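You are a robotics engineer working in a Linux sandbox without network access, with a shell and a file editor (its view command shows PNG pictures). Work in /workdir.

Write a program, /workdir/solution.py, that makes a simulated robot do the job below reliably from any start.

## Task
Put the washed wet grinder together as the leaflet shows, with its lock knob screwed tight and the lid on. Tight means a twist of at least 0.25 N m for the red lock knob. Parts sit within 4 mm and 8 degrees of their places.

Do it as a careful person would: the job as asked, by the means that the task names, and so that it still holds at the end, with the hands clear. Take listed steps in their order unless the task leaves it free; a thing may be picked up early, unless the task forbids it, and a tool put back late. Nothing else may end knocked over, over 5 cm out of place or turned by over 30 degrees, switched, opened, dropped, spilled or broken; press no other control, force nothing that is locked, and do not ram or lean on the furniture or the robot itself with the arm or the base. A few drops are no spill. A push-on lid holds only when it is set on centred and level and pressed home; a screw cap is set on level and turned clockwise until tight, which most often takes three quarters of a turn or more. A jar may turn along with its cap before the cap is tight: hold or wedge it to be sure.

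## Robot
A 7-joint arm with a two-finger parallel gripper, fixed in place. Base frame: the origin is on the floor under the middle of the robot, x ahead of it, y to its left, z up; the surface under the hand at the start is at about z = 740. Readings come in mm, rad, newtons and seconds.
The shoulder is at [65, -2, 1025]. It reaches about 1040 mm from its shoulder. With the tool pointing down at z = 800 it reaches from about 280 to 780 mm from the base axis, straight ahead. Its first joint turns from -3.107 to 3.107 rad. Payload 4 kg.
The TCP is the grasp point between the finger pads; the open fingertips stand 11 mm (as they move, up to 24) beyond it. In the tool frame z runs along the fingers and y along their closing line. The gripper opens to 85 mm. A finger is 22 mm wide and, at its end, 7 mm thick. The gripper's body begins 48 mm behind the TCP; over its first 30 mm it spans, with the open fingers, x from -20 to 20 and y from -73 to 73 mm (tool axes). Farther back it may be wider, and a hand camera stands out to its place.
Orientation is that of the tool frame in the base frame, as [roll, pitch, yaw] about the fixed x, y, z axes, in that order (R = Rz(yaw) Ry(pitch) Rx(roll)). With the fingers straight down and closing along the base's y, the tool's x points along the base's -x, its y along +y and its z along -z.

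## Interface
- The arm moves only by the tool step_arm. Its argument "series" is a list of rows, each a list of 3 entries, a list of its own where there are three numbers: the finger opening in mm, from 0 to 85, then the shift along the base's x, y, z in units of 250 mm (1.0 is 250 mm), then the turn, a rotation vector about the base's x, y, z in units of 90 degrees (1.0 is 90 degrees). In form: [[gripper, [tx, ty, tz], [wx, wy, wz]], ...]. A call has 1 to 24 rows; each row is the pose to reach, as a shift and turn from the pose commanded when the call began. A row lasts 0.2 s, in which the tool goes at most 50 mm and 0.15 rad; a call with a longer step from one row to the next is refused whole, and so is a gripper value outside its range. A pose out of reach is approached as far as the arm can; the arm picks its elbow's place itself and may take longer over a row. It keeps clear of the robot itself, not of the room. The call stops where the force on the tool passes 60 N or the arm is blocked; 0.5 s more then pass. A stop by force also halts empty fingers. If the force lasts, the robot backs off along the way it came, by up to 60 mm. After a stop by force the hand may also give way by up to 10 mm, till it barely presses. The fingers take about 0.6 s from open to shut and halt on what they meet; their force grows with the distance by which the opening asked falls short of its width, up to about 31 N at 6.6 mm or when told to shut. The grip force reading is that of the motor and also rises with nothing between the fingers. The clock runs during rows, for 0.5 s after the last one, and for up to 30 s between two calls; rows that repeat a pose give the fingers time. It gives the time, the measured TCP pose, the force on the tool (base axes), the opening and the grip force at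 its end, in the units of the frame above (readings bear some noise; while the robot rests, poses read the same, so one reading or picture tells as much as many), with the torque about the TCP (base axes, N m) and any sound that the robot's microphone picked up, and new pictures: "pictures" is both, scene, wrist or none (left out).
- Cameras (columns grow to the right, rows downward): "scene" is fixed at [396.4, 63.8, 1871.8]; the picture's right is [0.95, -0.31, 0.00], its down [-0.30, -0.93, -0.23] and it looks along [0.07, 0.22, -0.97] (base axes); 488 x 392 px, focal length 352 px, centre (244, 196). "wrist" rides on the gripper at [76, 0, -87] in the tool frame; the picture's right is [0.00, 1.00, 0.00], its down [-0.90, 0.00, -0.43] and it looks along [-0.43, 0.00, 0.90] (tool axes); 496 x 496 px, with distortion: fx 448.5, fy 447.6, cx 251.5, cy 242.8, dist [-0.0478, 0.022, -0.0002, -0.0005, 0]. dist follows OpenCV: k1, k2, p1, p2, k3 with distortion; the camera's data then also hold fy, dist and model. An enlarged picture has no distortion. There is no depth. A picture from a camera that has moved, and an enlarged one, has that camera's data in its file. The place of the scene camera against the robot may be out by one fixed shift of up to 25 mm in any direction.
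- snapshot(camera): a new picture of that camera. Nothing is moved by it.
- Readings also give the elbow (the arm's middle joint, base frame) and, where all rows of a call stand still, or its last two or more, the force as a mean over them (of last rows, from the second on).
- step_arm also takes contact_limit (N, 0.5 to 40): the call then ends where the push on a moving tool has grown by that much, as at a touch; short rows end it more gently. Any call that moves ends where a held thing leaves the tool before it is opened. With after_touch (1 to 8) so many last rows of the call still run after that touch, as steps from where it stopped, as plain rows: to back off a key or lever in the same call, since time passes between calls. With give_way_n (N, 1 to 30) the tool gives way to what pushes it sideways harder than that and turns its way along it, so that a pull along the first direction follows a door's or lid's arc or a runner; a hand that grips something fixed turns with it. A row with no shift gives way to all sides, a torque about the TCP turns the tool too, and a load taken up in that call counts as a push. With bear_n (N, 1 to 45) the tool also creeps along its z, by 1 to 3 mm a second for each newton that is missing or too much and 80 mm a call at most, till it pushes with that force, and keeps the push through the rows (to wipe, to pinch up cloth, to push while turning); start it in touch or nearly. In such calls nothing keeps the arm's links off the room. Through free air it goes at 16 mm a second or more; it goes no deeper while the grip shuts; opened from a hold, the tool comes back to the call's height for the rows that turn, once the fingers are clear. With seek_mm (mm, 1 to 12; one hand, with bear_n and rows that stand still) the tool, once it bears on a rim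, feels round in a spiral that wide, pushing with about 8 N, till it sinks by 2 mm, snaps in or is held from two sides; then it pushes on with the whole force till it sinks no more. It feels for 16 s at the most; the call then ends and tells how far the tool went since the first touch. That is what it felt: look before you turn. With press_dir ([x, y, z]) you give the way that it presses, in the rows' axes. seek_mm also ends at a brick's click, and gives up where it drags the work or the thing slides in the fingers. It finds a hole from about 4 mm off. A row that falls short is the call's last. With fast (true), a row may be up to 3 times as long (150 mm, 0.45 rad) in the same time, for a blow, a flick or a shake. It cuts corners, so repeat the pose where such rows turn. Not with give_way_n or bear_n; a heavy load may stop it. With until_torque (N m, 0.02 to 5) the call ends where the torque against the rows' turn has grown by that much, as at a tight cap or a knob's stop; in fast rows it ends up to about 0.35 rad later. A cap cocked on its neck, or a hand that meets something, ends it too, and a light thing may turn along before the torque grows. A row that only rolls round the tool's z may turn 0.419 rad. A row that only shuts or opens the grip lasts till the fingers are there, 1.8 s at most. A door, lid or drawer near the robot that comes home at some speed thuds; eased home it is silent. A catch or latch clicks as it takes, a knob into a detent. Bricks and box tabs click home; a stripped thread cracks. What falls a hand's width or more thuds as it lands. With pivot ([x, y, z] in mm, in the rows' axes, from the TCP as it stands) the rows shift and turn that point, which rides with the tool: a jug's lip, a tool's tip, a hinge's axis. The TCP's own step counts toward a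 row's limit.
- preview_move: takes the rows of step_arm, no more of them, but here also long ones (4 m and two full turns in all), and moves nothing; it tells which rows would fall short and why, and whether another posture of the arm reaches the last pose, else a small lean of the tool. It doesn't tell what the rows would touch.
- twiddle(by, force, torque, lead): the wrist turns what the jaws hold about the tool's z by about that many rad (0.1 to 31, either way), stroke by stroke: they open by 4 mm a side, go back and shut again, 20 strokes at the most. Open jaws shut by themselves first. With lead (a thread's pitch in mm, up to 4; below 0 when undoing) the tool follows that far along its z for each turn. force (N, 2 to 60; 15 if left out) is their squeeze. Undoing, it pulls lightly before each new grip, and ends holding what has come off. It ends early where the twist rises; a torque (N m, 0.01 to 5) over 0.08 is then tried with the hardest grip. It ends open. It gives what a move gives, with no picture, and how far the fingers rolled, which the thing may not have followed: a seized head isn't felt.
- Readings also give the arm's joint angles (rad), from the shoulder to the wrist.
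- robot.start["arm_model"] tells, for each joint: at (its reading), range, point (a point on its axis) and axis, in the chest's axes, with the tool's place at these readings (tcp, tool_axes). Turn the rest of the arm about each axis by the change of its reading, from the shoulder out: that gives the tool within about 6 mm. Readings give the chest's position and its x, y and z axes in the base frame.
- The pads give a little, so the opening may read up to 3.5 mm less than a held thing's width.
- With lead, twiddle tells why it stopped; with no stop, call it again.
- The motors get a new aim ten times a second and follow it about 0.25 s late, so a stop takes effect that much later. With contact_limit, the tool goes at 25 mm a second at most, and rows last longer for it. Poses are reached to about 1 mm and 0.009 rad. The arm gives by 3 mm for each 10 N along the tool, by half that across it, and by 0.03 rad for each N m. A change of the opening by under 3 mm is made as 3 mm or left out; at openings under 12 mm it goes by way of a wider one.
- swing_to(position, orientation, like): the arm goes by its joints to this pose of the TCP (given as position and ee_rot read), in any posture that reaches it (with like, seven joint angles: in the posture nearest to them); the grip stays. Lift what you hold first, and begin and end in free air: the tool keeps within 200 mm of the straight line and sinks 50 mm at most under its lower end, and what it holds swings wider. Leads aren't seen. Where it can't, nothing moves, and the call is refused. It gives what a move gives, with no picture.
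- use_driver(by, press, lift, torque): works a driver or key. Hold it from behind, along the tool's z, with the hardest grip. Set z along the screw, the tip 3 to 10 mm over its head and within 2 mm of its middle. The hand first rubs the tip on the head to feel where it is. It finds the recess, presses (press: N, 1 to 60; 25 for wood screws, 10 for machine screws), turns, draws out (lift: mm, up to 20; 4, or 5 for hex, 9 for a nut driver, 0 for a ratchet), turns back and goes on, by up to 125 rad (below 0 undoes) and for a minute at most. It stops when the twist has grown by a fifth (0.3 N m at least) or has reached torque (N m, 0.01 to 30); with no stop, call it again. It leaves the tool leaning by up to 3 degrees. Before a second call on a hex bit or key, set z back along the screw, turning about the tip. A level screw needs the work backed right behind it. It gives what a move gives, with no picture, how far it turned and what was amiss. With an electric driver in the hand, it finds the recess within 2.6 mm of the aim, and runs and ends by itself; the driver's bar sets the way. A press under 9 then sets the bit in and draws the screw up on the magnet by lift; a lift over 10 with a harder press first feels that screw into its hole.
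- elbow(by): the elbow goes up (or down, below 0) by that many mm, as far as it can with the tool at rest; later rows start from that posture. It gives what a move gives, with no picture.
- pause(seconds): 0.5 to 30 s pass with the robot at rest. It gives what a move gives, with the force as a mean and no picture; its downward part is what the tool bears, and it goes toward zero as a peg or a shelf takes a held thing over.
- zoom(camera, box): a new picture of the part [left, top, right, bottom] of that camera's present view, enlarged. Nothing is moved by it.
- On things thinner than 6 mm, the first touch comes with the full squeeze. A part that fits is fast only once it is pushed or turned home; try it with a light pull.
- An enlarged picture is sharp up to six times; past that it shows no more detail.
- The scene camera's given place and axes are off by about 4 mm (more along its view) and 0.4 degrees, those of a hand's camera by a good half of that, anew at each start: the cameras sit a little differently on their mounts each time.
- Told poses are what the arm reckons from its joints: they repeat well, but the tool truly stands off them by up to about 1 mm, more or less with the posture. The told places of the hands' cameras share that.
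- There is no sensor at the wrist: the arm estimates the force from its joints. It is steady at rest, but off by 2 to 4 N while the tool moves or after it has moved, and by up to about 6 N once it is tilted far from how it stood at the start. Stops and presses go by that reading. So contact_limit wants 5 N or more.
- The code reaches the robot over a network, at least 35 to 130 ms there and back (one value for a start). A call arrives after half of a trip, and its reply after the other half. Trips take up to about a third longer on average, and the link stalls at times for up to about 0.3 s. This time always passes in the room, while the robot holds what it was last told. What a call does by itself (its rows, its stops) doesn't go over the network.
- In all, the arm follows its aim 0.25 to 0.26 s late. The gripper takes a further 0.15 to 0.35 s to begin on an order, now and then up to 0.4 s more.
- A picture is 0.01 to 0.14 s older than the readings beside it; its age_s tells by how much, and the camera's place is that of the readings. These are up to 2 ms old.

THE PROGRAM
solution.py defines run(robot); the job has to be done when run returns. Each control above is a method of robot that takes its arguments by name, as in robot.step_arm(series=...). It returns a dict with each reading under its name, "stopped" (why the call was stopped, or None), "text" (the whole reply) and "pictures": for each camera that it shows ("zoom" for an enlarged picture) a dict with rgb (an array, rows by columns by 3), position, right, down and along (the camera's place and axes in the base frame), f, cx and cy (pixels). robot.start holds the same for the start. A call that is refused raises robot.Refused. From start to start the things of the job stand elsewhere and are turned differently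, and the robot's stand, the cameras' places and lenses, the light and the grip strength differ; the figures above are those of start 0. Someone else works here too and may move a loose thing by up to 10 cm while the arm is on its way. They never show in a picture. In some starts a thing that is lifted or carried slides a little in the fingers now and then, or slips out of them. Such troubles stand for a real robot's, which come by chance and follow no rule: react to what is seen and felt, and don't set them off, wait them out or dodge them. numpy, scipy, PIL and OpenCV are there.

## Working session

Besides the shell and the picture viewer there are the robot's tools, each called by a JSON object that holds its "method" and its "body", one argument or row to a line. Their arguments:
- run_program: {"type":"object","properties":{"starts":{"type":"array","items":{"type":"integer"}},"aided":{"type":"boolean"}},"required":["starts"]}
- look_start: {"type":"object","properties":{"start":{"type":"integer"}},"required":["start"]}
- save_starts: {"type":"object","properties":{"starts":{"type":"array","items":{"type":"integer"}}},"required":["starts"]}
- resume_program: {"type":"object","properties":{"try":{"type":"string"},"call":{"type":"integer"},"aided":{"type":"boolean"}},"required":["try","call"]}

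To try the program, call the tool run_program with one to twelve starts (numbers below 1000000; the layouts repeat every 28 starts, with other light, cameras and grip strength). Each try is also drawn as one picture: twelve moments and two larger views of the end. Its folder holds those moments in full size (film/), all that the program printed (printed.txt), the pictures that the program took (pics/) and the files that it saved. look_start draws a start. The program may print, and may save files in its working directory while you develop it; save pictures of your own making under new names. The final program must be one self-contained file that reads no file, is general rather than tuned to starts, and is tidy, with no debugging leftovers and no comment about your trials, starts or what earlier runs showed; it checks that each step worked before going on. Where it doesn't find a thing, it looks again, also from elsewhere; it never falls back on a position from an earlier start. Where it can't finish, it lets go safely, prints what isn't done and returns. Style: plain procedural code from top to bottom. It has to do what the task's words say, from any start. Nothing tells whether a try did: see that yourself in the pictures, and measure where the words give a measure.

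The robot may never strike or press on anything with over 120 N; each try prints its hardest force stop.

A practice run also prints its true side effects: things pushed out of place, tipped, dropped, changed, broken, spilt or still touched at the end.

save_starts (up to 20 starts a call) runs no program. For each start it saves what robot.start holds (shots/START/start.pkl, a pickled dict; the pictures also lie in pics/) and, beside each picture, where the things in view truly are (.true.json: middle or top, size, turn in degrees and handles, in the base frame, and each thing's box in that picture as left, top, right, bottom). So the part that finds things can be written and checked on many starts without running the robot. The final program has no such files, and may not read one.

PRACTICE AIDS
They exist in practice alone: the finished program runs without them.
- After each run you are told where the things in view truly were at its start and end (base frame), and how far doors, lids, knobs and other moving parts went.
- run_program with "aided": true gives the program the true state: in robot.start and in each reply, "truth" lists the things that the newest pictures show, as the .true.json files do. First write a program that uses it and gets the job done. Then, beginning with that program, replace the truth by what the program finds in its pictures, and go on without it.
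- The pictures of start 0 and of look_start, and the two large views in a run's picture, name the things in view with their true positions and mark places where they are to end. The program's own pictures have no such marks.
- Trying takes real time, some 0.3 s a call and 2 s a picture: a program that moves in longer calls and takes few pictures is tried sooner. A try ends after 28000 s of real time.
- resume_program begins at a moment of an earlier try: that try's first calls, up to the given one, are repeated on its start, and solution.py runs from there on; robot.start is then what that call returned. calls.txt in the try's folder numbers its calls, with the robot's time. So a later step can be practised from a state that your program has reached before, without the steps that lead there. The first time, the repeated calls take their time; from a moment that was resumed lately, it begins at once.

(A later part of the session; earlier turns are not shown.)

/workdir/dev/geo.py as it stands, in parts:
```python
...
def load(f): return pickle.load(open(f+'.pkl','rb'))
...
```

View /workdir/pics/a.png

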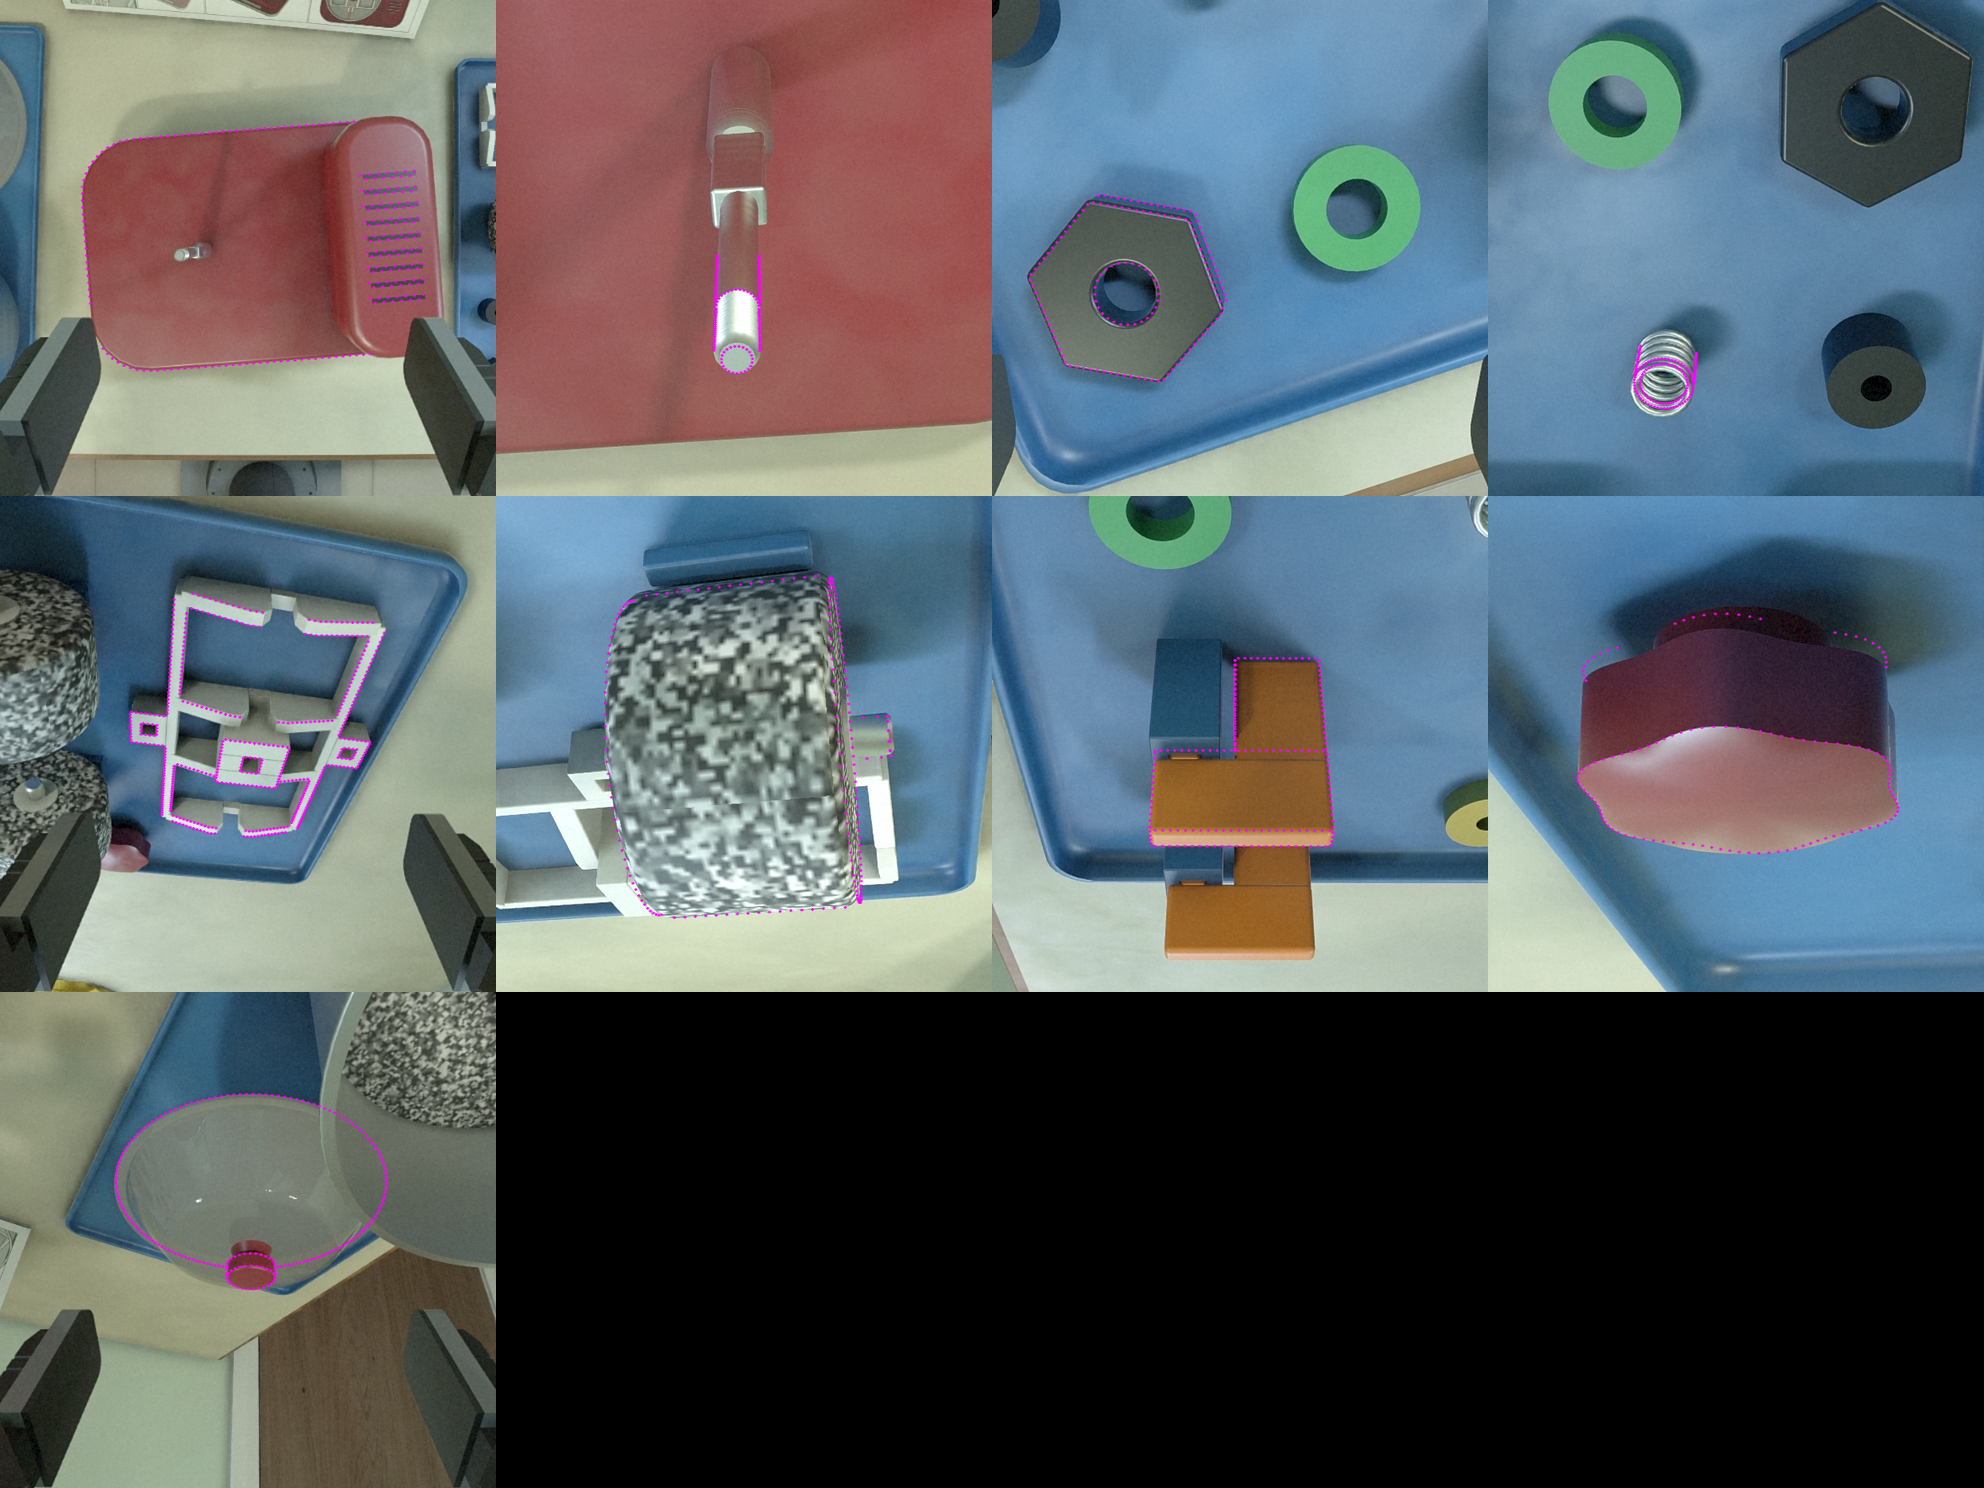

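```bash
cd /workdir && ls && cat mk.sh && cat src/a_base.py src/b_shapes.py
```

```text
dev
mk.sh
mont.py
pics
runs
shots
solution.py
src
start0
tools_list.py
#!/bin/bash
cd /workdir; cat src/[a-y]_*.py dev/dbg.py "$@" > solution.py
"""Assemble the wet grinder in the order of its leaflet.

Lengths are in mm and angles in degrees. Poses are 4 x 4 matrices in the robot's base frame.
A part's own frame has its origin in the middle of its underside, with z up.
"""
import cv2
import numpy as np
from scipy.spatial.transform import Rotation

EX, EY, EZ = np.eye(3)
SHOULDER = np.array([62.0, 0.0, 1025.0])


class Unfinished(Exception):
    """A step could not be done."""


# ---------------------------------------------------------------- poses

def pose(at=(0, 0, 0), yaw=0.0, pitch=0.0, roll=0.0):
    T = np.eye(4)
    T[:3, :3] = Rotation.from_euler("xyz", [roll, pitch, yaw], degrees=True).as_matrix()
    T[:3, 3] = at
    return T


def nudge(step):
    """The pose of a small step: three shifts and a rotation vector."""
    T = np.eye(4)
    T[:3, :3] = Rotation.from_rotvec(step[3:], degrees=True).as_matrix()
    T[:3, 3] = step[:3]
    return T


def step_of(T):
    return np.r_[T[:3, 3], Rotation.from_matrix(T[:3, :3]).as_rotvec(degrees=True)]


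def inv(T):
    return np.linalg.inv(T)


def apply(T, points):
    return np.asarray(points, float) @ T[:3, :3].T + T[:3, 3]


def shifted(T, by):
    return pose(by) @ T


def wrap(angle, period=360.0):
    return (angle + period / 2) % period - period / 2


def heading(v):
    return np.degrees(np.arctan2(v[1], v[0]))


def toward(yaw):
    return np.array([np.cos(np.radians(yaw)), np.sin(np.radians(yaw)), 0.0])


def azimuth(point):
    return heading(point - SHOULDER)


def yaw_of(T):
    return heading(T[:3, 0])


def tilt_of(T):
    return np.degrees(np.arccos(np.clip(T[2, 2], -1, 1)))


def hand(at, yaw, lean=0.0):
    """Fingers down, with the camera on the side of yaw; lean points the fingers to that side."""
    return pose(at, yaw, -lean, 180.0)


TIP = 239.0
CAMERA_IN_TOOL = pose((75.1, -0.4, -87.6), 90.0, 0.0, -25.52)


# ---------------------------------------------------------------- shapes

def circle(radius, z, n=48):
    a = np.linspace(0, 2 * np.pi, n + 1)
    return np.c_[radius * np.cos(a), radius * np.sin(a), np.full(n + 1, float(z))]


def rectangle(x0, x1, y0, y1, z):
    return np.array([[x0, y0, z], [x1, y0, z], [x1, y1, z], [x0, y1, z], [x0, y0, z]], float)


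def rounded(x0, x1, y0, y1, radius, z):
    arc = circle(radius, z, 24)
    centres = [(x1 - radius, y1 - radius), (x0 + radius, y1 - radius),
               (x0 + radius, y0 + radius), (x1 - radius, y0 + radius)]
    line = np.vstack([arc[6 * k:6 * k + 7] + [x, y, 0] for k, (x, y) in enumerate(centres)])
    return np.vstack([line, line[:1]])


def prism(line, z0, z1):
    """The convex solid over a closed anticlockwise line, as rows [n, d] with n.p <= d inside."""
    along = np.diff(line[:, :2], axis=0)
    keep = np.linalg.norm(along, axis=1) > 1e-6
    n = np.c_[along[keep, 1], -along[keep, 0]] / np.linalg.norm(along[keep], axis=1)[:, None]
    sides = np.c_[n, np.zeros(len(n)), (n * line[:-1][keep, :2]).sum(1)]
    return np.vstack([sides, [[0, 0, 1, z1], [0, 0, -1, -z0]]])


def block(x0, x1, y0, y1, z0, z1):
    return prism(rectangle(x0, x1, y0, y1, 0), z0, z1)


def cylinder(radius, z0, z1):
    return prism(circle(radius, 0, 20), z0, z1)


def placed(T, solid):
    return solid * [1, 1, 1, -1] @ inv(T) * [1, 1, 1, -1]


def block_edges(x0, x1, y0, y1, z0, z1):
    low, high = rectangle(x0, x1, y0, y1, z0), rectangle(x0, x1, y0, y1, z1)
    return [low, high] + [np.array([a, b]) for a, b in zip(low[:4], high[:4])]


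def shape(lines, solids=(), rods=(), gap=1.5):
    """Points along the sharp edges, the solids that may hide them, and rods (end, end, radius)."""
    points, tangents = [], []
    for line in map(np.asarray, lines):
        way = np.r_[0, np.cumsum(np.linalg.norm(np.diff(line, axis=0), axis=1))]
        n = max(2, int(way[-1] / gap))
        s = (np.arange(n) + 0.5) * way[-1] / n
        at = lambda s: np.stack([np.interp(s, way, c) for c in line.T], 1)
        along = at(s + gap / 3) - at(s - gap / 3)
        points.append(at(s))
        tangents.append(along / np.linalg.norm(along, axis=1)[:, None])
    return dict(points=np.vstack(points), tangents=np.vstack(tangents), solids=list(solids), rods=list(rods), gap=gap)


def fingertip(opening):
    """How far the fingertips stand beyond the TCP."""
    return np.sqrt(58.5 ** 2 - (opening / 2 - 5.5) ** 2) - 34.3


def finger_solids(opening):
    h, tip = opening / 2, fingertip(opening)
    solids = [block(-21, 21, -75, 75, -100, -47)]
    for side in (pose(), pose(yaw=180)):
        solids += [placed(side, block(-12, 12, h - 0.6, h + 7.5, tip - 38.5, tip + 0.6)),
                   placed(side, block(-9, 9, h, h + 14, tip - 40, tip - 5)),
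                   placed(side, block(-16, 16, h, h + 33, -60, tip - 36))]
    return solids


def finger_shape(opening):
    tip = fingertip(opening)
    lines = []
    for side in (-1, 1):
        y = side * (opening / 2 + np.array([0, 1.55, 6.55]))
        lines += [[(11, v, tip - 36), (11, v, tip - 6)] for v in y]
        lines += [[(11, y[0], tip - 37.5), (11, y[2], tip - 37.5)],
                  [(-11, y[0], tip - 20), (-11, y[0], tip - 6)],
                  [(-5.5, y[0], tip), (5.5, y[0], tip)],
                  [(10.3, y[0], tip - 2.45), (10.3, y[2], tip - 2.45)]]
    return shape(lines, gap=0.8)


def ring_shape(outer, inner, height):
    return shape([circle(outer, height), circle(inner, height), circle(outer, 0)],
                 [cylinder(outer, 0, height)], [(0 * EZ, height * EZ, outer)])


def spring_shape():
    return shape([circle(8.9, 21), circle(7.1, 21)], [], [(2 * EZ, 20 * EZ, 9.0)], 1.0)


def coupling_shape():
    hexagon = lambda flats, z: apply(pose(yaw=30), circle(flats / np.sqrt(3), z, 6))
    return shape([hexagon(49.0, 14.5), hexagon(50, 1), circle(9.2, 14.5)], [prism(hexagon(48.8, 0), 0, 14.5)], gap=2)


def hub_shape():
    return shape([circle(17.8, 44.8), circle(8.7, 45)], gap=1.2)


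def drum_shape():
    return shape([circle(17.8, 44.8), circle(8.7, 45), circle(107, 124.5), circle(103, 124.5)], gap=5)


def cradle_shape(hub_only=False):
    lines = [rectangle(-17.7, 17.7, -17.7, 17.7, 34), rectangle(-6.2, 6.2, -5.2, 5.2, 34)]
    solids = [block(-17.7, 17.7, -17.7, 17.7, 0, 34)]
    for side in (pose(), pose(yaw=180)):
        own = [rectangle(-4.4, 4.4, 54, 62.8, 16), [(-12, 49, 16), (-12, 68.6, 16), (12, 68.6, 16), (12, 49, 16)]]
        for s in (-1, 1):
            own += [[(s * 13, 48.6, 16), (s * 84, 48.6, 16)], [(s * 28, 42.8, 16), (s * 78, 42.8, 16)]]
            own += [[(x, s * 42, 17), (x, s * 15, 24), (x, s * 9, 24)] for x in (25.6, 80.4, 87.6)]
        lines += [apply(side, line) for line in own]
        solids += [placed(side, b) for b in (block(-85, 85, 42.8, 48.6, 0, 16), block(-12, 12, 48, 68.6, 0, 16),
                                             block(18, 25.6, -45, 45, 0, 16), block(18, 25.6, -15, 15, 0, 24),
                                             block(80.4, 87.6, -45, 45, 0, 16), block(80.4, 87.6, -15, 15, 0, 24))]
    return shape(lines, solids, gap=2.5)


def stone_shape():
    """Its frame lies in the middle of the axle, which runs along x."""
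    lying = pose(pitch=90)
    lines = [apply(lying, circle(39.2, z)) for z in (-24.2, 24.2)] + [apply(lying, circle(5, z)) for z in (-34.5, 34.5)]
    rods = [(-22 * EX, 22 * EX, 40.0), (27 * EX, 34 * EX, 5.0), (-27 * EX, -34 * EX, 5.0)]
    return dict(shape(lines, [placed(lying, cylinder(39.2, -24.2, 24.2))], rods, 2.5), by_hue=True)


def wiper_shape():
    """Its frame lies where the peg leaves the head; the blade hangs on the side of +x."""
    head, blade = (-7.5, 41.5, -3.8, 3.8, 0.3, 27.7), (15.3, 41.5, -3, 3, -37.7, 0)
    return shape(block_edges(*head) + block_edges(*blade), [block(*head), block(*blade)], gap=2)


def knob_shape():
    def star(z):
        line = circle(1, z, 96)
        line[:, :2] *= (21.7 - 1.3 * np.cos(6 * np.linspace(0, 2 * np.pi, 97)))[:, None]
        return line
    return shape([star(25), star(9)], [cylinder(21.7, 9, 25)])


def lid_shape():
    return shape([circle(17.6, 77), circle(18, 67), circle(108.5, 6)], [cylinder(17.6, 67, 77)], [(68 * EZ, 76 * EZ, 18.0)], 4)


def base_shape():
    """Its frame lies on the table under the shaft, with the motor's housing on the side of +x."""
    vents = [rectangle(143.5, 188.5, 13 * k - 1.9, 13 * k + 1.9, 165) for k in range(-4, 5)]
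    housing = prism(rounded(124, 208, -103, 103, 38, 0), 80, 165)
    return shape([rounded(-121, 217, -118.5, 118.5, 56, 85)] + vents, [housing], gap=7)


def shaft_shape():
    """The upper part of the shaft, in the base's frame."""
    return shape([circle(2.6, TIP), circle(3.9, TIP - 18)], [cylinder(3.9, 100, TIP - 2)],
                 [((TIP - 18) * EZ, (TIP - 2.5) * EZ, 3.85), ((TIP - 40) * EZ, (TIP - 19) * EZ, 4.0)], 0.7)
```

```bash
cd /workdir && cat src/c_fit.py src/f_arm.py dev/dbg.py dev/core.py
```

```text
# ---------------------------------------------------------------- fitting shapes to pictures

def make_view(picture, correction=None, opening=None):
    """A picture with its camera's pose; for the wrist camera also the pose of the tool."""
    camera = np.eye(4)
    axes = np.stack([picture[k] for k in ("right", "down", "along")], 1)
    camera[:3, :3] = Rotation.from_matrix(axes).as_matrix()
    camera[:3, 3] = picture["position"]
    rgb = picture["rgb"].astype(np.float32)
    view = dict(camera=camera, rgb=rgb, log=np.log(rgb + 14), hiders=[],
                focal=np.array([picture["f"], picture.get("fy", picture["f"])]),
                centre=np.array([picture["cx"], picture["cy"]]) - 0.5,
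                dist=picture.get("dist", np.zeros(5)))
    if correction is not None:
        view["tool"] = camera @ inv(CAMERA_IN_TOOL)
        view["camera"] = camera @ correction
        view["hiders"] = [placed(view["tool"], s) for s in finger_solids(opening)]
    return view


def project(view, points):
    local = apply(inv(view["camera"]), points)
    depth = np.maximum(local[..., 2], 1e-3)
    x, y = local[..., 0] / depth, local[..., 1] / depth
    k1, k2, p1, p2, k3 = view["dist"]
    r2 = np.minimum(x * x + y * y, 1.5)
    gain = 1 + r2 * (k1 + r2 * (k2 + r2 * k3))
    bent = np.stack([x * gain + 2 * p1 * x * y + p2 * (r2 + 2 * x * x),
                     y * gain + 2 * p2 * x * y + p1 * (r2 + 2 * y * y)], -1)
    return bent * view["focal"] + view["centre"]


def in_picture(view, pixels, margin=2):
    h, w = view["rgb"].shape[:2]
    return ((pixels >= margin) & (pixels <= np.array([w, h]) - 1 - margin)).all(-1)


def sample(image, pixels):
    pixels = np.clip(pixels, -9, 9999).astype(np.float32)
    return cv2.remap(image, pixels[..., 0], pixels[..., 1], cv2.INTER_LINEAR, borderMode=cv2.BORDER_REPLICATE)


def hidden(points, eye, solids):
    """Which of the points a solid hides from the eye."""
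    out = np.zeros(len(points), bool)
    for solid in solids:
        room = solid[:, 3] - 0.12 - points @ solid[:, :3].T
        rate = (eye - points) @ solid[:, :3].T
        t = room / np.where(np.abs(rate) < 1e-9, 1e-9, rate)
        enter = np.maximum(np.where(rate < -1e-9, t, 0).max(1), 0)
        leave = np.minimum(np.where(rate >= -1e-9, t, 1).min(1), 1)
        out |= leave > enter
    return out


def outline(form, T, view):
    """The shape's edge points that the view shows, with their tangents, in the shape's frame."""
    eye = apply(inv(T), view["camera"][:3, 3])
    points, tangents = [form["points"]], [form["tangents"]]
    for a, b, radius in form["rods"]:
        length = np.linalg.norm(b - a)
        axis = (b - a) / length
        out = eye - a - axis * ((eye - a) @ axis)
        far = np.linalg.norm(out)
        if far > 1.3 * radius:
            c = radius / far
            n = max(2, int(length / form["gap"]))
            line = a + np.outer((np.arange(n) + 0.5) / n, b - a)
            for side in (-1, 1):
                points.append(line + radius / far * (c * out + side * np.sqrt(1 - c * c) * np.cross(axis, out)))
                tangents.append(np.tile(axis, (n, 1)))
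    points, tangents = np.vstack(points), np.vstack(tangents)
    world = apply(T, points)
    seen = in_picture(view, project(view, world), 4) & ~hidden(points, eye, form["solids"])
    seen &= ~hidden(world, view["camera"][:3, 3], view["hiders"])
    return points[seen], tangents[seen]


def edge_profiles(form, T, view, reach, blur):
    """For each visible edge point: how strong an edge the picture has at each distance across it."""
    points, tangents = outline(form, T, view)
    if len(points) < 6:
        return None
    world = apply(T, points)
    pixels = project(view, world)
    along = project(view, apply(T, points + 0.1 * tangents)) - pixels
    along /= np.linalg.norm(along, axis=1)[:, None] + 1e-12
    across = along[:, ::-1] * [-1, 1]
    pixel = np.median(apply(inv(view["camera"]), world)[:, 2]) / view["focal"][0]
    blur = max(0.9, blur / pixel)
    n = int(reach / pixel + 3 * blur + 2)
    offsets = np.arange(-n, n + 1.0)
    line = pixels[:, None] + offsets[None, :, None] * across[:, None]
    spread = max(1.5, min(5.0, 0.5 * form["gap"] / pixel))
    profile = np.mean([sample(view["log"], line + s * spread * along[:, None]) for s in np.linspace(-1, 1, 5)], 0)
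    if form.get("by_hue"):
        profile = profile - profile.mean(2, keepdims=True)
    x = np.arange(-int(3 * blur), int(3 * blur) + 1)
    kernel = x * np.exp(-0.5 * (x / blur) ** 2)
    contrast = np.linalg.norm(cv2.filter2D(profile, -1, (kernel / kernel[x > 0].sum())[None]), axis=2)
    contrast *= in_picture(view, line, 1)
    rates = [((project(view, apply(T @ nudge(0.01 * e), points)) - pixels) * across).sum(1) for e in np.eye(6)]
    return dict(contrast=contrast, offsets=offsets * pixel, rates=np.stack(rates, 1) * pixel / 0.01, pixel=pixel)


def nearest_edges(found, reach):
    """The distance to the most likely edge at each point, and a weight between 0 and 1."""
    c, offsets = found["contrast"], found["offsets"]
    peak = (c[:, 1:-1] >= c[:, :-2]) & (c[:, 1:-1] > c[:, 2:])
    strength = c[:, 1:-1] ** 2 / (c[:, 1:-1] ** 2 + 0.1 ** 2) * peak
    liking = (strength + 0.4 * np.minimum(c[:, 1:-1], 1) * peak) * np.exp(-0.5 * (offsets[1:-1] / reach) ** 2)
    rows, k = np.arange(len(c)), liking.argmax(1)
    a, b, d = c[rows, k], c[rows, k + 1], c[rows, k + 2]
    fine = np.clip(0.5 * (a - d) / np.minimum(a - 2 * b + d, -1e-9), -0.5, 0.5)
    return offsets[k + 1] + fine * found["pixel"], strength[rows, k]


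def best_step(form, T, views, spans):
    """Tries a grid of steps within the spans and gives the one that lays the most points on edges."""
    found = [edge_profiles(form, T, v, 1, 0.1) for v in views]
    if not any(found):
        return np.zeros(6)
    travel = np.asarray(spans) * np.sqrt(np.mean(np.vstack([f["rates"] for f in found if f]) ** 2, 0))
    coarse = 0.3
    while np.prod(2 * np.ceil(travel / coarse) + 1) > 6000:
        coarse *= 1.15
    axes = [np.linspace(-s, s, 2 * int(np.ceil(t / coarse)) + 1) for s, t in zip(spans, travel)]
    steps = np.stack(np.meshgrid(*axes), -1).reshape(-1, 6)
    total = np.zeros(len(steps))
    for view in views:
        f = edge_profiles(form, T, view, 1.6 * np.linalg.norm(travel), 0.4 * coarse)
        if f:
            strength = f["contrast"] / (f["contrast"] + 0.15)
            k = np.round((steps @ f["rates"].T - f["offsets"][0]) / f["pixel"]).astype(int)
            total += strength[np.arange(len(strength)), np.clip(k, 0, strength.shape[1] - 1)].sum(1)
    return steps[np.argmax(total)]


def fit(form, T, views, doubt, spans=None, reach=1.2):
    """Moves the shape onto the pictures' edges; doubt says how unsure each of the six numbers of T is.

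    Gives the pose and the share of the shape's visible edge that the pictures bear out.
    """
    start, share = T, 0.0
    if spans is not None:
        T = T @ nudge(best_step(form, T, views, spans))
    stiffness = np.diag(1 / np.maximum(doubt, 1e-3) ** 2)
    for width in reach * np.array([1, 0.7, 0.5, 0.35, 0.25, 0.25]):
        rates, errors, weights, widths = [], [], [], []
        for view in views:
            f = edge_profiles(form, T, view, 2.5 * width, 0.2 * width)
            if f:
                near = max(width, 1.2 * f["pixel"])
                error, weight = nearest_edges(f, near)
                rates.append(f["rates"])
                errors.append(error)
                weights.append(weight)
                widths.append(np.full(len(error), near))
        if not rates:
            return T, 0.0
        rates, errors, weights, widths = np.vstack(rates), *map(np.concatenate, (errors, weights, widths))
        step, gone = np.zeros(6), step_of(inv(start) @ T)
        for _ in range(4):
            agree = weights / (1 + ((errors - rates @ step) / (0.7 * widths)) ** 2) ** 2
            weighted = rates.T * agree / (1.5 * widths) ** 2
            step = np.linalg.solve(weighted @ rates + stiffness, weighted @ errors - stiffness @ gone)
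        T = T @ nudge(step)
        share = np.mean(weights * (np.abs(errors - rates @ step) < 1.2 * widths))
    return T, share


def calibrate(views, opening):
    """The correction to the wrist camera's told place that puts the fingers where they are seen."""
    for view in views:
        view["hiders"] = []
    tool = views[0]["tool"]
    seen, share = fit(finger_shape(opening), tool, views, [3, 3, 3, 0.1, 0.1, 0.1], [5, 5, 5, 0, 0, 0], 0.8)
    return inv(CAMERA_IN_TOOL) @ inv(seen) @ tool @ CAMERA_IN_TOOL, share


# ---------------------------------------------------------------- the arm and its cameras

def tool_pose(arm):
    reading = arm["reading"]
    return pose(reading["position"], *np.degrees(reading["ee_rot"][::-1]))


def opening(arm):
    return arm["reading"]["grip_width"]


def send(arm, poses, **options):
    """One call of step_arm through the given poses. Tells whether it ran to its end."""
    now = tool_pose(arm)
    rows = []
    for T in poses:
        turn = Rotation.from_matrix(T[:3, :3] @ now[:3, :3].T).as_rotvec(degrees=True)
        rows.append([float(arm["grip"]), ((T[:3, 3] - now[:3, 3]) / 250).tolist(), (turn / 90).tolist()])
    arm["reading"] = arm["robot"].step_arm(series=rows, **options)
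    return not arm["reading"]["stopped"]


def lean_and_yaw(T):
    """Splits the tool's attitude into a lean from the vertical (a rotation vector) and a yaw."""
    axis = np.cross(-EZ, T[:3, 2])
    sine = np.linalg.norm(axis)
    lean = axis / max(sine, 1e-9) * np.degrees(np.arctan2(sine, -T[2, 2]))
    return lean, heading(Rotation.from_rotvec(-lean, degrees=True).apply(T[:3, 0]))


def wrist_turn(T):
    """About what the last joint reads at this pose."""
    return wrap(lean_and_yaw(T)[1] - azimuth(T[:3, 3] - 310 * T[:3, 2]))


def move(arm, goal, stride=35.0, turn=6.0, **options):
    """A straight move, turning the way round that the wrist allows. Tells whether nothing stopped it."""
    start = tool_pose(arm)
    (lean0, yaw0), (lean1, yaw1) = lean_and_yaw(start), lean_and_yaw(goal)
    spin = wrap(yaw1 - yaw0)
    if abs(spin) > 25:
        spin += 360 * round((wrist_turn(goal) - wrist_turn(start) - spin) / 360)
    way = goal[:3, 3] - start[:3, 3]
    n = int(max(1, np.ceil(np.linalg.norm(way) / stride), np.ceil((abs(spin) + np.linalg.norm(lean1 - lean0)) / turn)))
    poses = []
    for s in np.arange(1, n + 1) / n:
        T = nudge(np.r_[0, 0, 0, lean0 + s * (lean1 - lean0)]) @ hand((0, 0, 0), yaw0 + s * spin)
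        poses.append(shifted(T, start[:3, 3] + s * way))
    return all(send(arm, poses[k:k + 22], **options) for k in range(0, n, 22))


def grip(arm, width):
    arm["grip"] = width
    send(arm, [tool_pose(arm)] * 3)
    return opening(arm)


def swing(arm, goal):
    """Goes to the pose with the elbow up and the wrist mid-range."""
    like = np.radians([azimuth(goal[:3, 3]), 25, 0, 80, 0, 75, wrist_turn(goal)])
    angles = Rotation.from_matrix(goal[:3, :3]).as_euler("xyz")
    arm["reading"] = arm["robot"].swing_to(position=goal[:3, 3].tolist(), orientation=angles.tolist(), like=like.tolist())


def wrist_view(arm, box=None):
    if box is None:
        picture = arm["robot"].snapshot(camera="wrist")["pictures"]["wrist"]
    else:
        picture = arm["robot"].zoom(camera="wrist", box=[int(v) for v in box])["pictures"]["zoom"]
    return make_view(picture, arm["correction"], opening(arm))


def close_view(arm, point, radius):
    """An enlarged picture of the ball of that radius round the point."""
    view = dict(arm["lens"], camera=tool_pose(arm) @ CAMERA_IN_TOOL @ arm["correction"])
    size = view["rgb"].shape[0]
    half = np.clip(radius * view["focal"][0] / max(apply(inv(view["camera"]), point)[2], 50), 42, size / 2)
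    middle = np.clip(project(view, point), half, size - half)
    return wrist_view(arm, np.r_[middle - half, middle + half])


def aimed_at(point, yaw, lean, distance):
    """The tool's pose at which the wrist camera looks at the point from that distance."""
    T = hand((0, 0, 0), yaw, lean)
    return shifted(T, point - apply(T @ CAMERA_IN_TOOL, distance * EZ))


import pickle
np.set_printoptions(precision=2,suppress=True,linewidth=200)
_n=[0]; _log=open('log.txt','a')
def log(*a):
    print(*a,file=_log); _log.flush()
def keep(name,view):
    v={k:x for k,x in view.items() if k!='log'}; v['rgb']=v['rgb'].astype(np.uint8); pickle.dump(v,open(name+'.pkl','wb')); return view
def show(arm,tag=''):
    r=arm['reading']; log(tag,r['t'],r['position'],'F',r['wrist_force'],'M',r['moment'],'g',r['grip_width'],r['finger_force'],'J',np.round(r['joint angles'],1),[l[:150] for l in r['text'].split('\n') if l.split(':')[0] not in ('t','position','ee_rot','wrist_force','moment','grip_width','finger_force','joint angles','elbow','chest position','chest axes','mean force') and not l.startswith('joints allow')])
def truths(arm,*names,cams=('scene','wrist')):
    o=[]
    for cam in cams:
        t=arm['robot'].snapshot(camera=cam).get('truth') or []
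        t=t['things'] if isinstance(t,dict) else t
        for x in t:
            if any(n in x['name'] for n in names) and not any(y['name']==x['name'] and np.linalg.norm(np.array(y['centre'])-x['centre'])<5 for y in o): o.append(x)
    return o
def begin(robot):
    arm=dict(robot=robot,reading=robot.start,grip=85,correction=np.eye(4)); arm['lens']=make_view(robot.start['pictures']['wrist']); return arm
import pickle, sys, os, glob
for _f in sorted(glob.glob('/workdir/src/[a-e]_*.py')): exec(compile(open(_f).read(),_f,'exec'))
np.set_printoptions(precision=2,suppress=True,linewidth=160)
from geo import load, hs, vs, out, bright, grid
def draw(view,items,g=0.7,crop=None,sc=1):
    im=cv2.resize(bright(view['rgb'],g),None,fx=sc,fy=sc,interpolation=cv2.INTER_CUBIC)
    for k,(form,T) in enumerate(items):
        p,_=outline(form,T,view)
        for u in project(view,apply(T,p)): cv2.circle(im,tuple(int(x) for x in np.round(((u+.5)*sc-.5)*8)),6,[(255,0,255),(0,255,255),(255,255,0)][k%3],-1,cv2.LINE_AA,3)
    return im
def orth(view,o,ex,ey,w,h,s,g=0.7,step=5):
    a,b=np.meshgrid((np.arange(int(w*s))+.5)/s-w/2,h/2-(np.arange(int(h*s))+.5)/s)
    X=np.array(o)+a[...,None]*np.array(ex)+b[...,None]*np.array(ey)
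    return grid(bright(sample(view['rgb'],project(view,X)),g),s,step)
def lv(f):
    v=pickle.load(open(f+'.pkl','rb')); v['rgb']=v['rgb'].astype(np.float32); v['log']=np.log(v['rgb']+14); return v
def rays(view,u):
    K=np.array([[view['focal'][0],0,view['centre'][0]],[0,view['focal'][1],view['centre'][1]],[0,0,1]])
    n=cv2.undistortPoints(np.atleast_2d(u).astype(float)[:,None],K,np.array(view['dist'],float))[:,0]
    return np.c_[n,np.ones(len(n))]@view['camera'][:3,:3].T
def onz(view,u,z):
    d=rays(view,u); c=view['camera'][:3,3]; return c+d*((z-c[2])/d[:,2])[:,None]
```

View /workdir/start0/pics/000_scene.png

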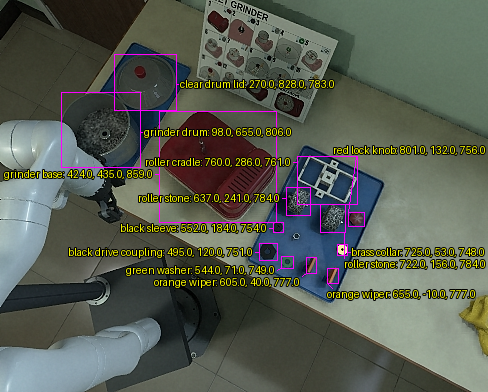

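```bash
cd /workdir && cat dev/geo.py | head -50; cat dev/t2.py; ls dev runs shots/3 shots/3/pics; python3 -c "
import json
d=json.load(open('shots/3/pics/000_scene.true.json'))
t=d['things'] if isinstance(d,dict) else d
for x in t: print(x)
"; nproc
```

```text
import numpy as np, cv2, pickle
np.set_printoptions(precision=2,suppress=True,linewidth=160)
def load(f): return pickle.load(open(f+'.pkl','rb'))
def proj(p,X):
    X=np.atleast_2d(X)-p['position']
    x=X@p['right']/(X@p['along']); y=X@p['down']/(X@p['along'])
    if 'dist' in p and p['dist'] is not None:
        k1,k2,p1,p2,k3=p['dist']; r=x*x+y*y; s=1+k1*r+k2*r*r+k3*r**3
        x,y=x*s+2*p1*x*y+p2*(r+2*x*x), y*s+p1*(r+2*y*y)+2*p2*x*y
    return np.stack([x*p['f']+p['cx'],y*p.get('fy',p['f'])+p['cy']],1)
def ray(p,u):
    u=np.atleast_2d(u).astype(float)
    K=np.array([[p['f'],0,p['cx']],[0,p.get('fy',p['f']),p['cy']],[0,0,1]])
    n=cv2.undistortPoints(u[:,None],K,np.array(p.get('dist',[0,0,0,0,0]),float))[:,0]
    d=n[:,:1]*p['right']+n[:,1:]*p['down']+p['along']
    return d/np.linalg.norm(d,axis=1,keepdims=True)
def onz(p,u,z):
    d=ray(p,u); return p['position']+d*((z-p['position'][2])/d[:,2])[:,None]
def onplane(p,u,o,n):
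    d=ray(p,u); n=np.array(n,float); return p['position']+d*((np.array(o)-p['position'])@n/(d@n))[:,None]
def tri(*a):
    A=np.zeros((3,3)); b=np.zeros(3)
    for p,u in a:
        d=ray(p,u)[0]; M=np.eye(3)-np.outer(d,d); A+=M; b+=M@p['position']
    X=np.linalg.solve(A,b)
    return X,[round(float(np.linalg.norm(proj(p,X)[0]-u)),1) for p,u in a]
def ortho(p,o,ex,ey,w,h,s):
    "rectified view of the plane o+a*ex+b*ey, s px per mm"
    a,b=np.meshgrid((np.arange(int(w*s))+.5)/s-w/2,h/2-(np.arange(int(h*s))+.5)/s)
    X=np.array(o)+a.reshape(-1,1)*np.array(ex)+b.reshape(-1,1)*np.array(ey)
    u=proj(p,X).astype(np.float32).reshape(*a.shape,2)
    return cv2.remap(p['rgb'],u[...,0]-.5,u[...,1]-.5,cv2.INTER_CUBIC)
def grid(im,s,step=10):
    im=im.copy(); h,w=im.shape[:2]
    for a in np.arange(-300,301,step):
        x=int(round(w/2+a*s)); y=int(round(h/2-a*s))
        if 0<=x<w: im[:,x]=im[:,x]*.6+np.array([100,100,0]); cv2.putText(im,str(a),(x+1,10),0,.35,(255,255,0))
        if 0<=y<h: im[y]=im[y]*.6+np.array([100,100,0]); cv2.putText(im,str(a),(1,y-1),0,.35,(255,255,0))
    return im
def hs(*a):
    h=max(i.shape[0] for i in a); return np.hstack([cv2.copyMakeBorder(i,0,h-i.shape[0],0,0,0) for i in a])
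def vs(*a):
    h=max(i.shape[1] for i in a); return np.vstack([cv2.copyMakeBorder(i,0,0,0,h-i.shape[1],0) for i in a])
def out(n,im): cv2.imwrite('/workdir/pics/'+n+'.png',im[...,::-1])
def bright(im,g=0.6): return ((im/255.)**g*255).astype(np.uint8)
from core import *
import time
L=lambda n: lv('../runs/008_start3/'+n)
C=nudge([0.09,-2.32,-1.14,0.03,0.01,-0.03])
L5=lambda n,w=85.3: make_view(load('../runs/005_start3/'+n),C,w)
L7=lambda n,w=85.3: make_view(load('../runs/007_start3/'+n),C,w)
ims=[]
def t(name,form,T,V,yaw=0,show=1,zf=3):
    for k,v in enumerate([[x] for x in V]+([V] if len(V)>1 else [])):
        t0=time.time(); F,s=fit(form,T,v,[5,5,zf,.3,.3,5 if yaw else 0],[4,4,2,0,0,yaw]); print(name,k,F[:3,3],'yaw %.1f tilt %.1f share %.2f  %.2fs'%(yaw_of(F),tilt_of(F),s,time.time()-t0))
        if k==show-1: ims.append(draw(v[0],[(form,F)]))
t('base',base_shape(),pose((644.6,75,740),-86),[L('b0'),L('b1'),L('b3'),L('b2')],2)
t('shaft',shaft_shape(),pose((644.6,75,740),-86),[L5('sh0z'),L5('sh1z'),L5('sh2z')])
t('coup',coupling_shape(),pose((485,-265,744),-90),[L('p1z'),L5('sm0z')],3)
t('wash',ring_shape(18,8.7,10),pose((485,-335,744),-90),[L('p1z'),L5('sm0z')],show=0)
t('sleeve',ring_shape(15,4.7,20),pose((570,-260,744),-90),[L('p0z'),L5('sm0z')],show=0)
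t('spring',spring_shape(),pose((570,-325,744),-90),[L('p0z'),L5('sm0z'),L5('sm1z')],show=2)
t('cradle',cradle_shape(),pose((790,-335,744),-90),[L('c0z'),L5('cr1z'),L5('cr2'),L5('cr2z')],2,show=3)
t('stone',stone_shape(),pose((671,-280,784),-90),[L('s1z'),L('s0z'),L5('cr0')],3,show=2)
t('wiper',wiper_shape(),pose((489,-400,782),0),[L5('wi0z'),L5('wi1z'),L5('wi2z')],3)
t('knob',knob_shape(),pose((710,-473,744),-90),[L('k0z'),L('k1z')],5,show=2)
t('lid',lid_shape(),pose((792,404,744),-90),[L('l0'),L('l0z'),L5('lid0'),L5('lid0z')],show=3)
t('drum',drum_shape(),pose((548,413,744),-90),[L5('dr0'),L5('dr1'),L7('h0',50)],show=0)
t('hub',hub_shape(),pose((548,413,744),-90),[L5('dr0z'),L7('h1z',50),L7('h2',50)],show=0)
out('a',vs(hs(*ims[:4]),hs(*ims[4:8]),hs(*ims[8:])))
dev:
cams.py
core.py
dbg.py
e1.py
e2.py
e3.py
e4.py
e5.py
geo.py
m1.py
m2.py
m3.py
m4.py
m5.py
m6.py
m7.py
t1.py
t2.py
xlib.py

runs:
002_start1
004_start3
005_start3
006_start3
007_start3
008_start3
009_start3

shots/3:
pics
start.pkl

shots/3/pics:
000_scene.json
000_scene.png
000_scene.true.json
000_wrist.json
000_wrist.png
000_wrist.true.json
{'name': 'grinder base', 'centre': [648.0, 27.0, 859.0], 'size': [340.0, 240.0, 239.0], 'yaw': -86.0, 'tilt': 0, 'foot_top_z': [740.0, 979.0], 'box': [175, 132, 311, 242]}
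{'name': 'black drive coupling', 'centre': [485.0, -265.0, 751.0], 'size': [50.0, 58.0, 15.0], 'yaw': -90.0, 'tilt': 0, 'foot_top_z': [744.0, 759.0], 'box': [344, 229, 364, 250]}
{'name': 'grinder drum', 'centre': [548.0, 413.0, 806.0], 'size': [214.0, 214.0, 125.0], 'yaw': -92.0, 'tilt': 0, 'foot_top_z': [744.0, 869.0], 'box': [47, 194, 145, 283]}
{'name': 'green washer', 'centre': [485.0, -335.0, 749.0], 'size': [36.0, 34.0, 10.0], 'yaw': -90.0, 'tilt': 0, 'foot_top_z': [744.0, 754.0], 'box': [372, 230, 386, 243]}
{'name': 'roller cradle', 'centre': [790.0, -335.0, 761.0], 'size': [176.0, 138.0, 34.0], 'yaw': -90.0, 'tilt': 0, 'foot_top_z': [744.0, 778.0], 'box': [327, 110, 393, 157]}
{'name': 'black sleeve', 'centre': [570.0, -260.0, 754.0], 'size': [30.0, 29.0, 20.0], 'yaw': -90.0, 'tilt': 0, 'foot_top_z': [744.0, 764.0], 'box': [341, 203, 354, 215]}
{'name': 'coil spring', 'centre': [570.0, -325.0, 755.0], 'size': [18.0, 18.0, 22.0], 'yaw': -90.0, 'tilt': 0, 'foot_top_z': [744.0, 766.0], 'box': [366, 202, 375, 211]}
{'name': 'brass collar', 'centre': [600.0, -475.0, 748.0], 'size': [32.0, 30.0, 9.0], 'yaw': -90.0, 'tilt': 0, 'foot_top_z': [744.0, 753.0], 'box': [414, 185, 426, 197]}
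{'name': 'clear drum lid', 'centre': [792.0, 404.0, 783.0], 'size': [217.0, 217.0, 78.0], 'yaw': -92.0, 'tilt': 0, 'foot_top_z': [744.0, 822.0], 'box': [67, 123, 144, 196]}
{'name': 'roller stone', 'centre': [671.0, -280.0, 784.0], 'size': [70.0, 80.0, 80.0], 'yaw': -90.0, 'tilt': 1, 'foot_top_z': [743.0, 824.0], 'box': [338, 156, 364, 186]}
{'name': 'orange wiper', 'centre': [506.0, -400.0, 777.0], 'size': [8.0, 50.0, 66.0], 'yaw': -90.0, 'tilt': 0, 'foot_top_z': [744.0, 810.0], 'box': [398, 213, 412, 233]}
{'name': 'roller stone', 'centre': [671.0, -400.0, 784.0], 'size': [70.0, 80.0, 80.0], 'yaw': -90.0, 'tilt': 1, 'foot_top_z': [743.0, 824.0], 'box': [380, 151, 407, 181]}
{'name': 'orange wiper', 'centre': [506.0, -470.0, 777.0], 'size': [8.0, 50.0, 66.0], 'yaw': -90.0, 'tilt': 0, 'foot_top_z': [744.0, 810.0], 'box': [422, 210, 438, 230]}
{'name': 'red lock knob', 'centre': [710.0, -473.0, 756.0], 'size': [44.0, 44.0, 25.0], 'yaw': -90.0, 'tilt': 0, 'foot_top_z': [744.0, 769.0], 'box': [404, 144, 422, 161]}
2
```

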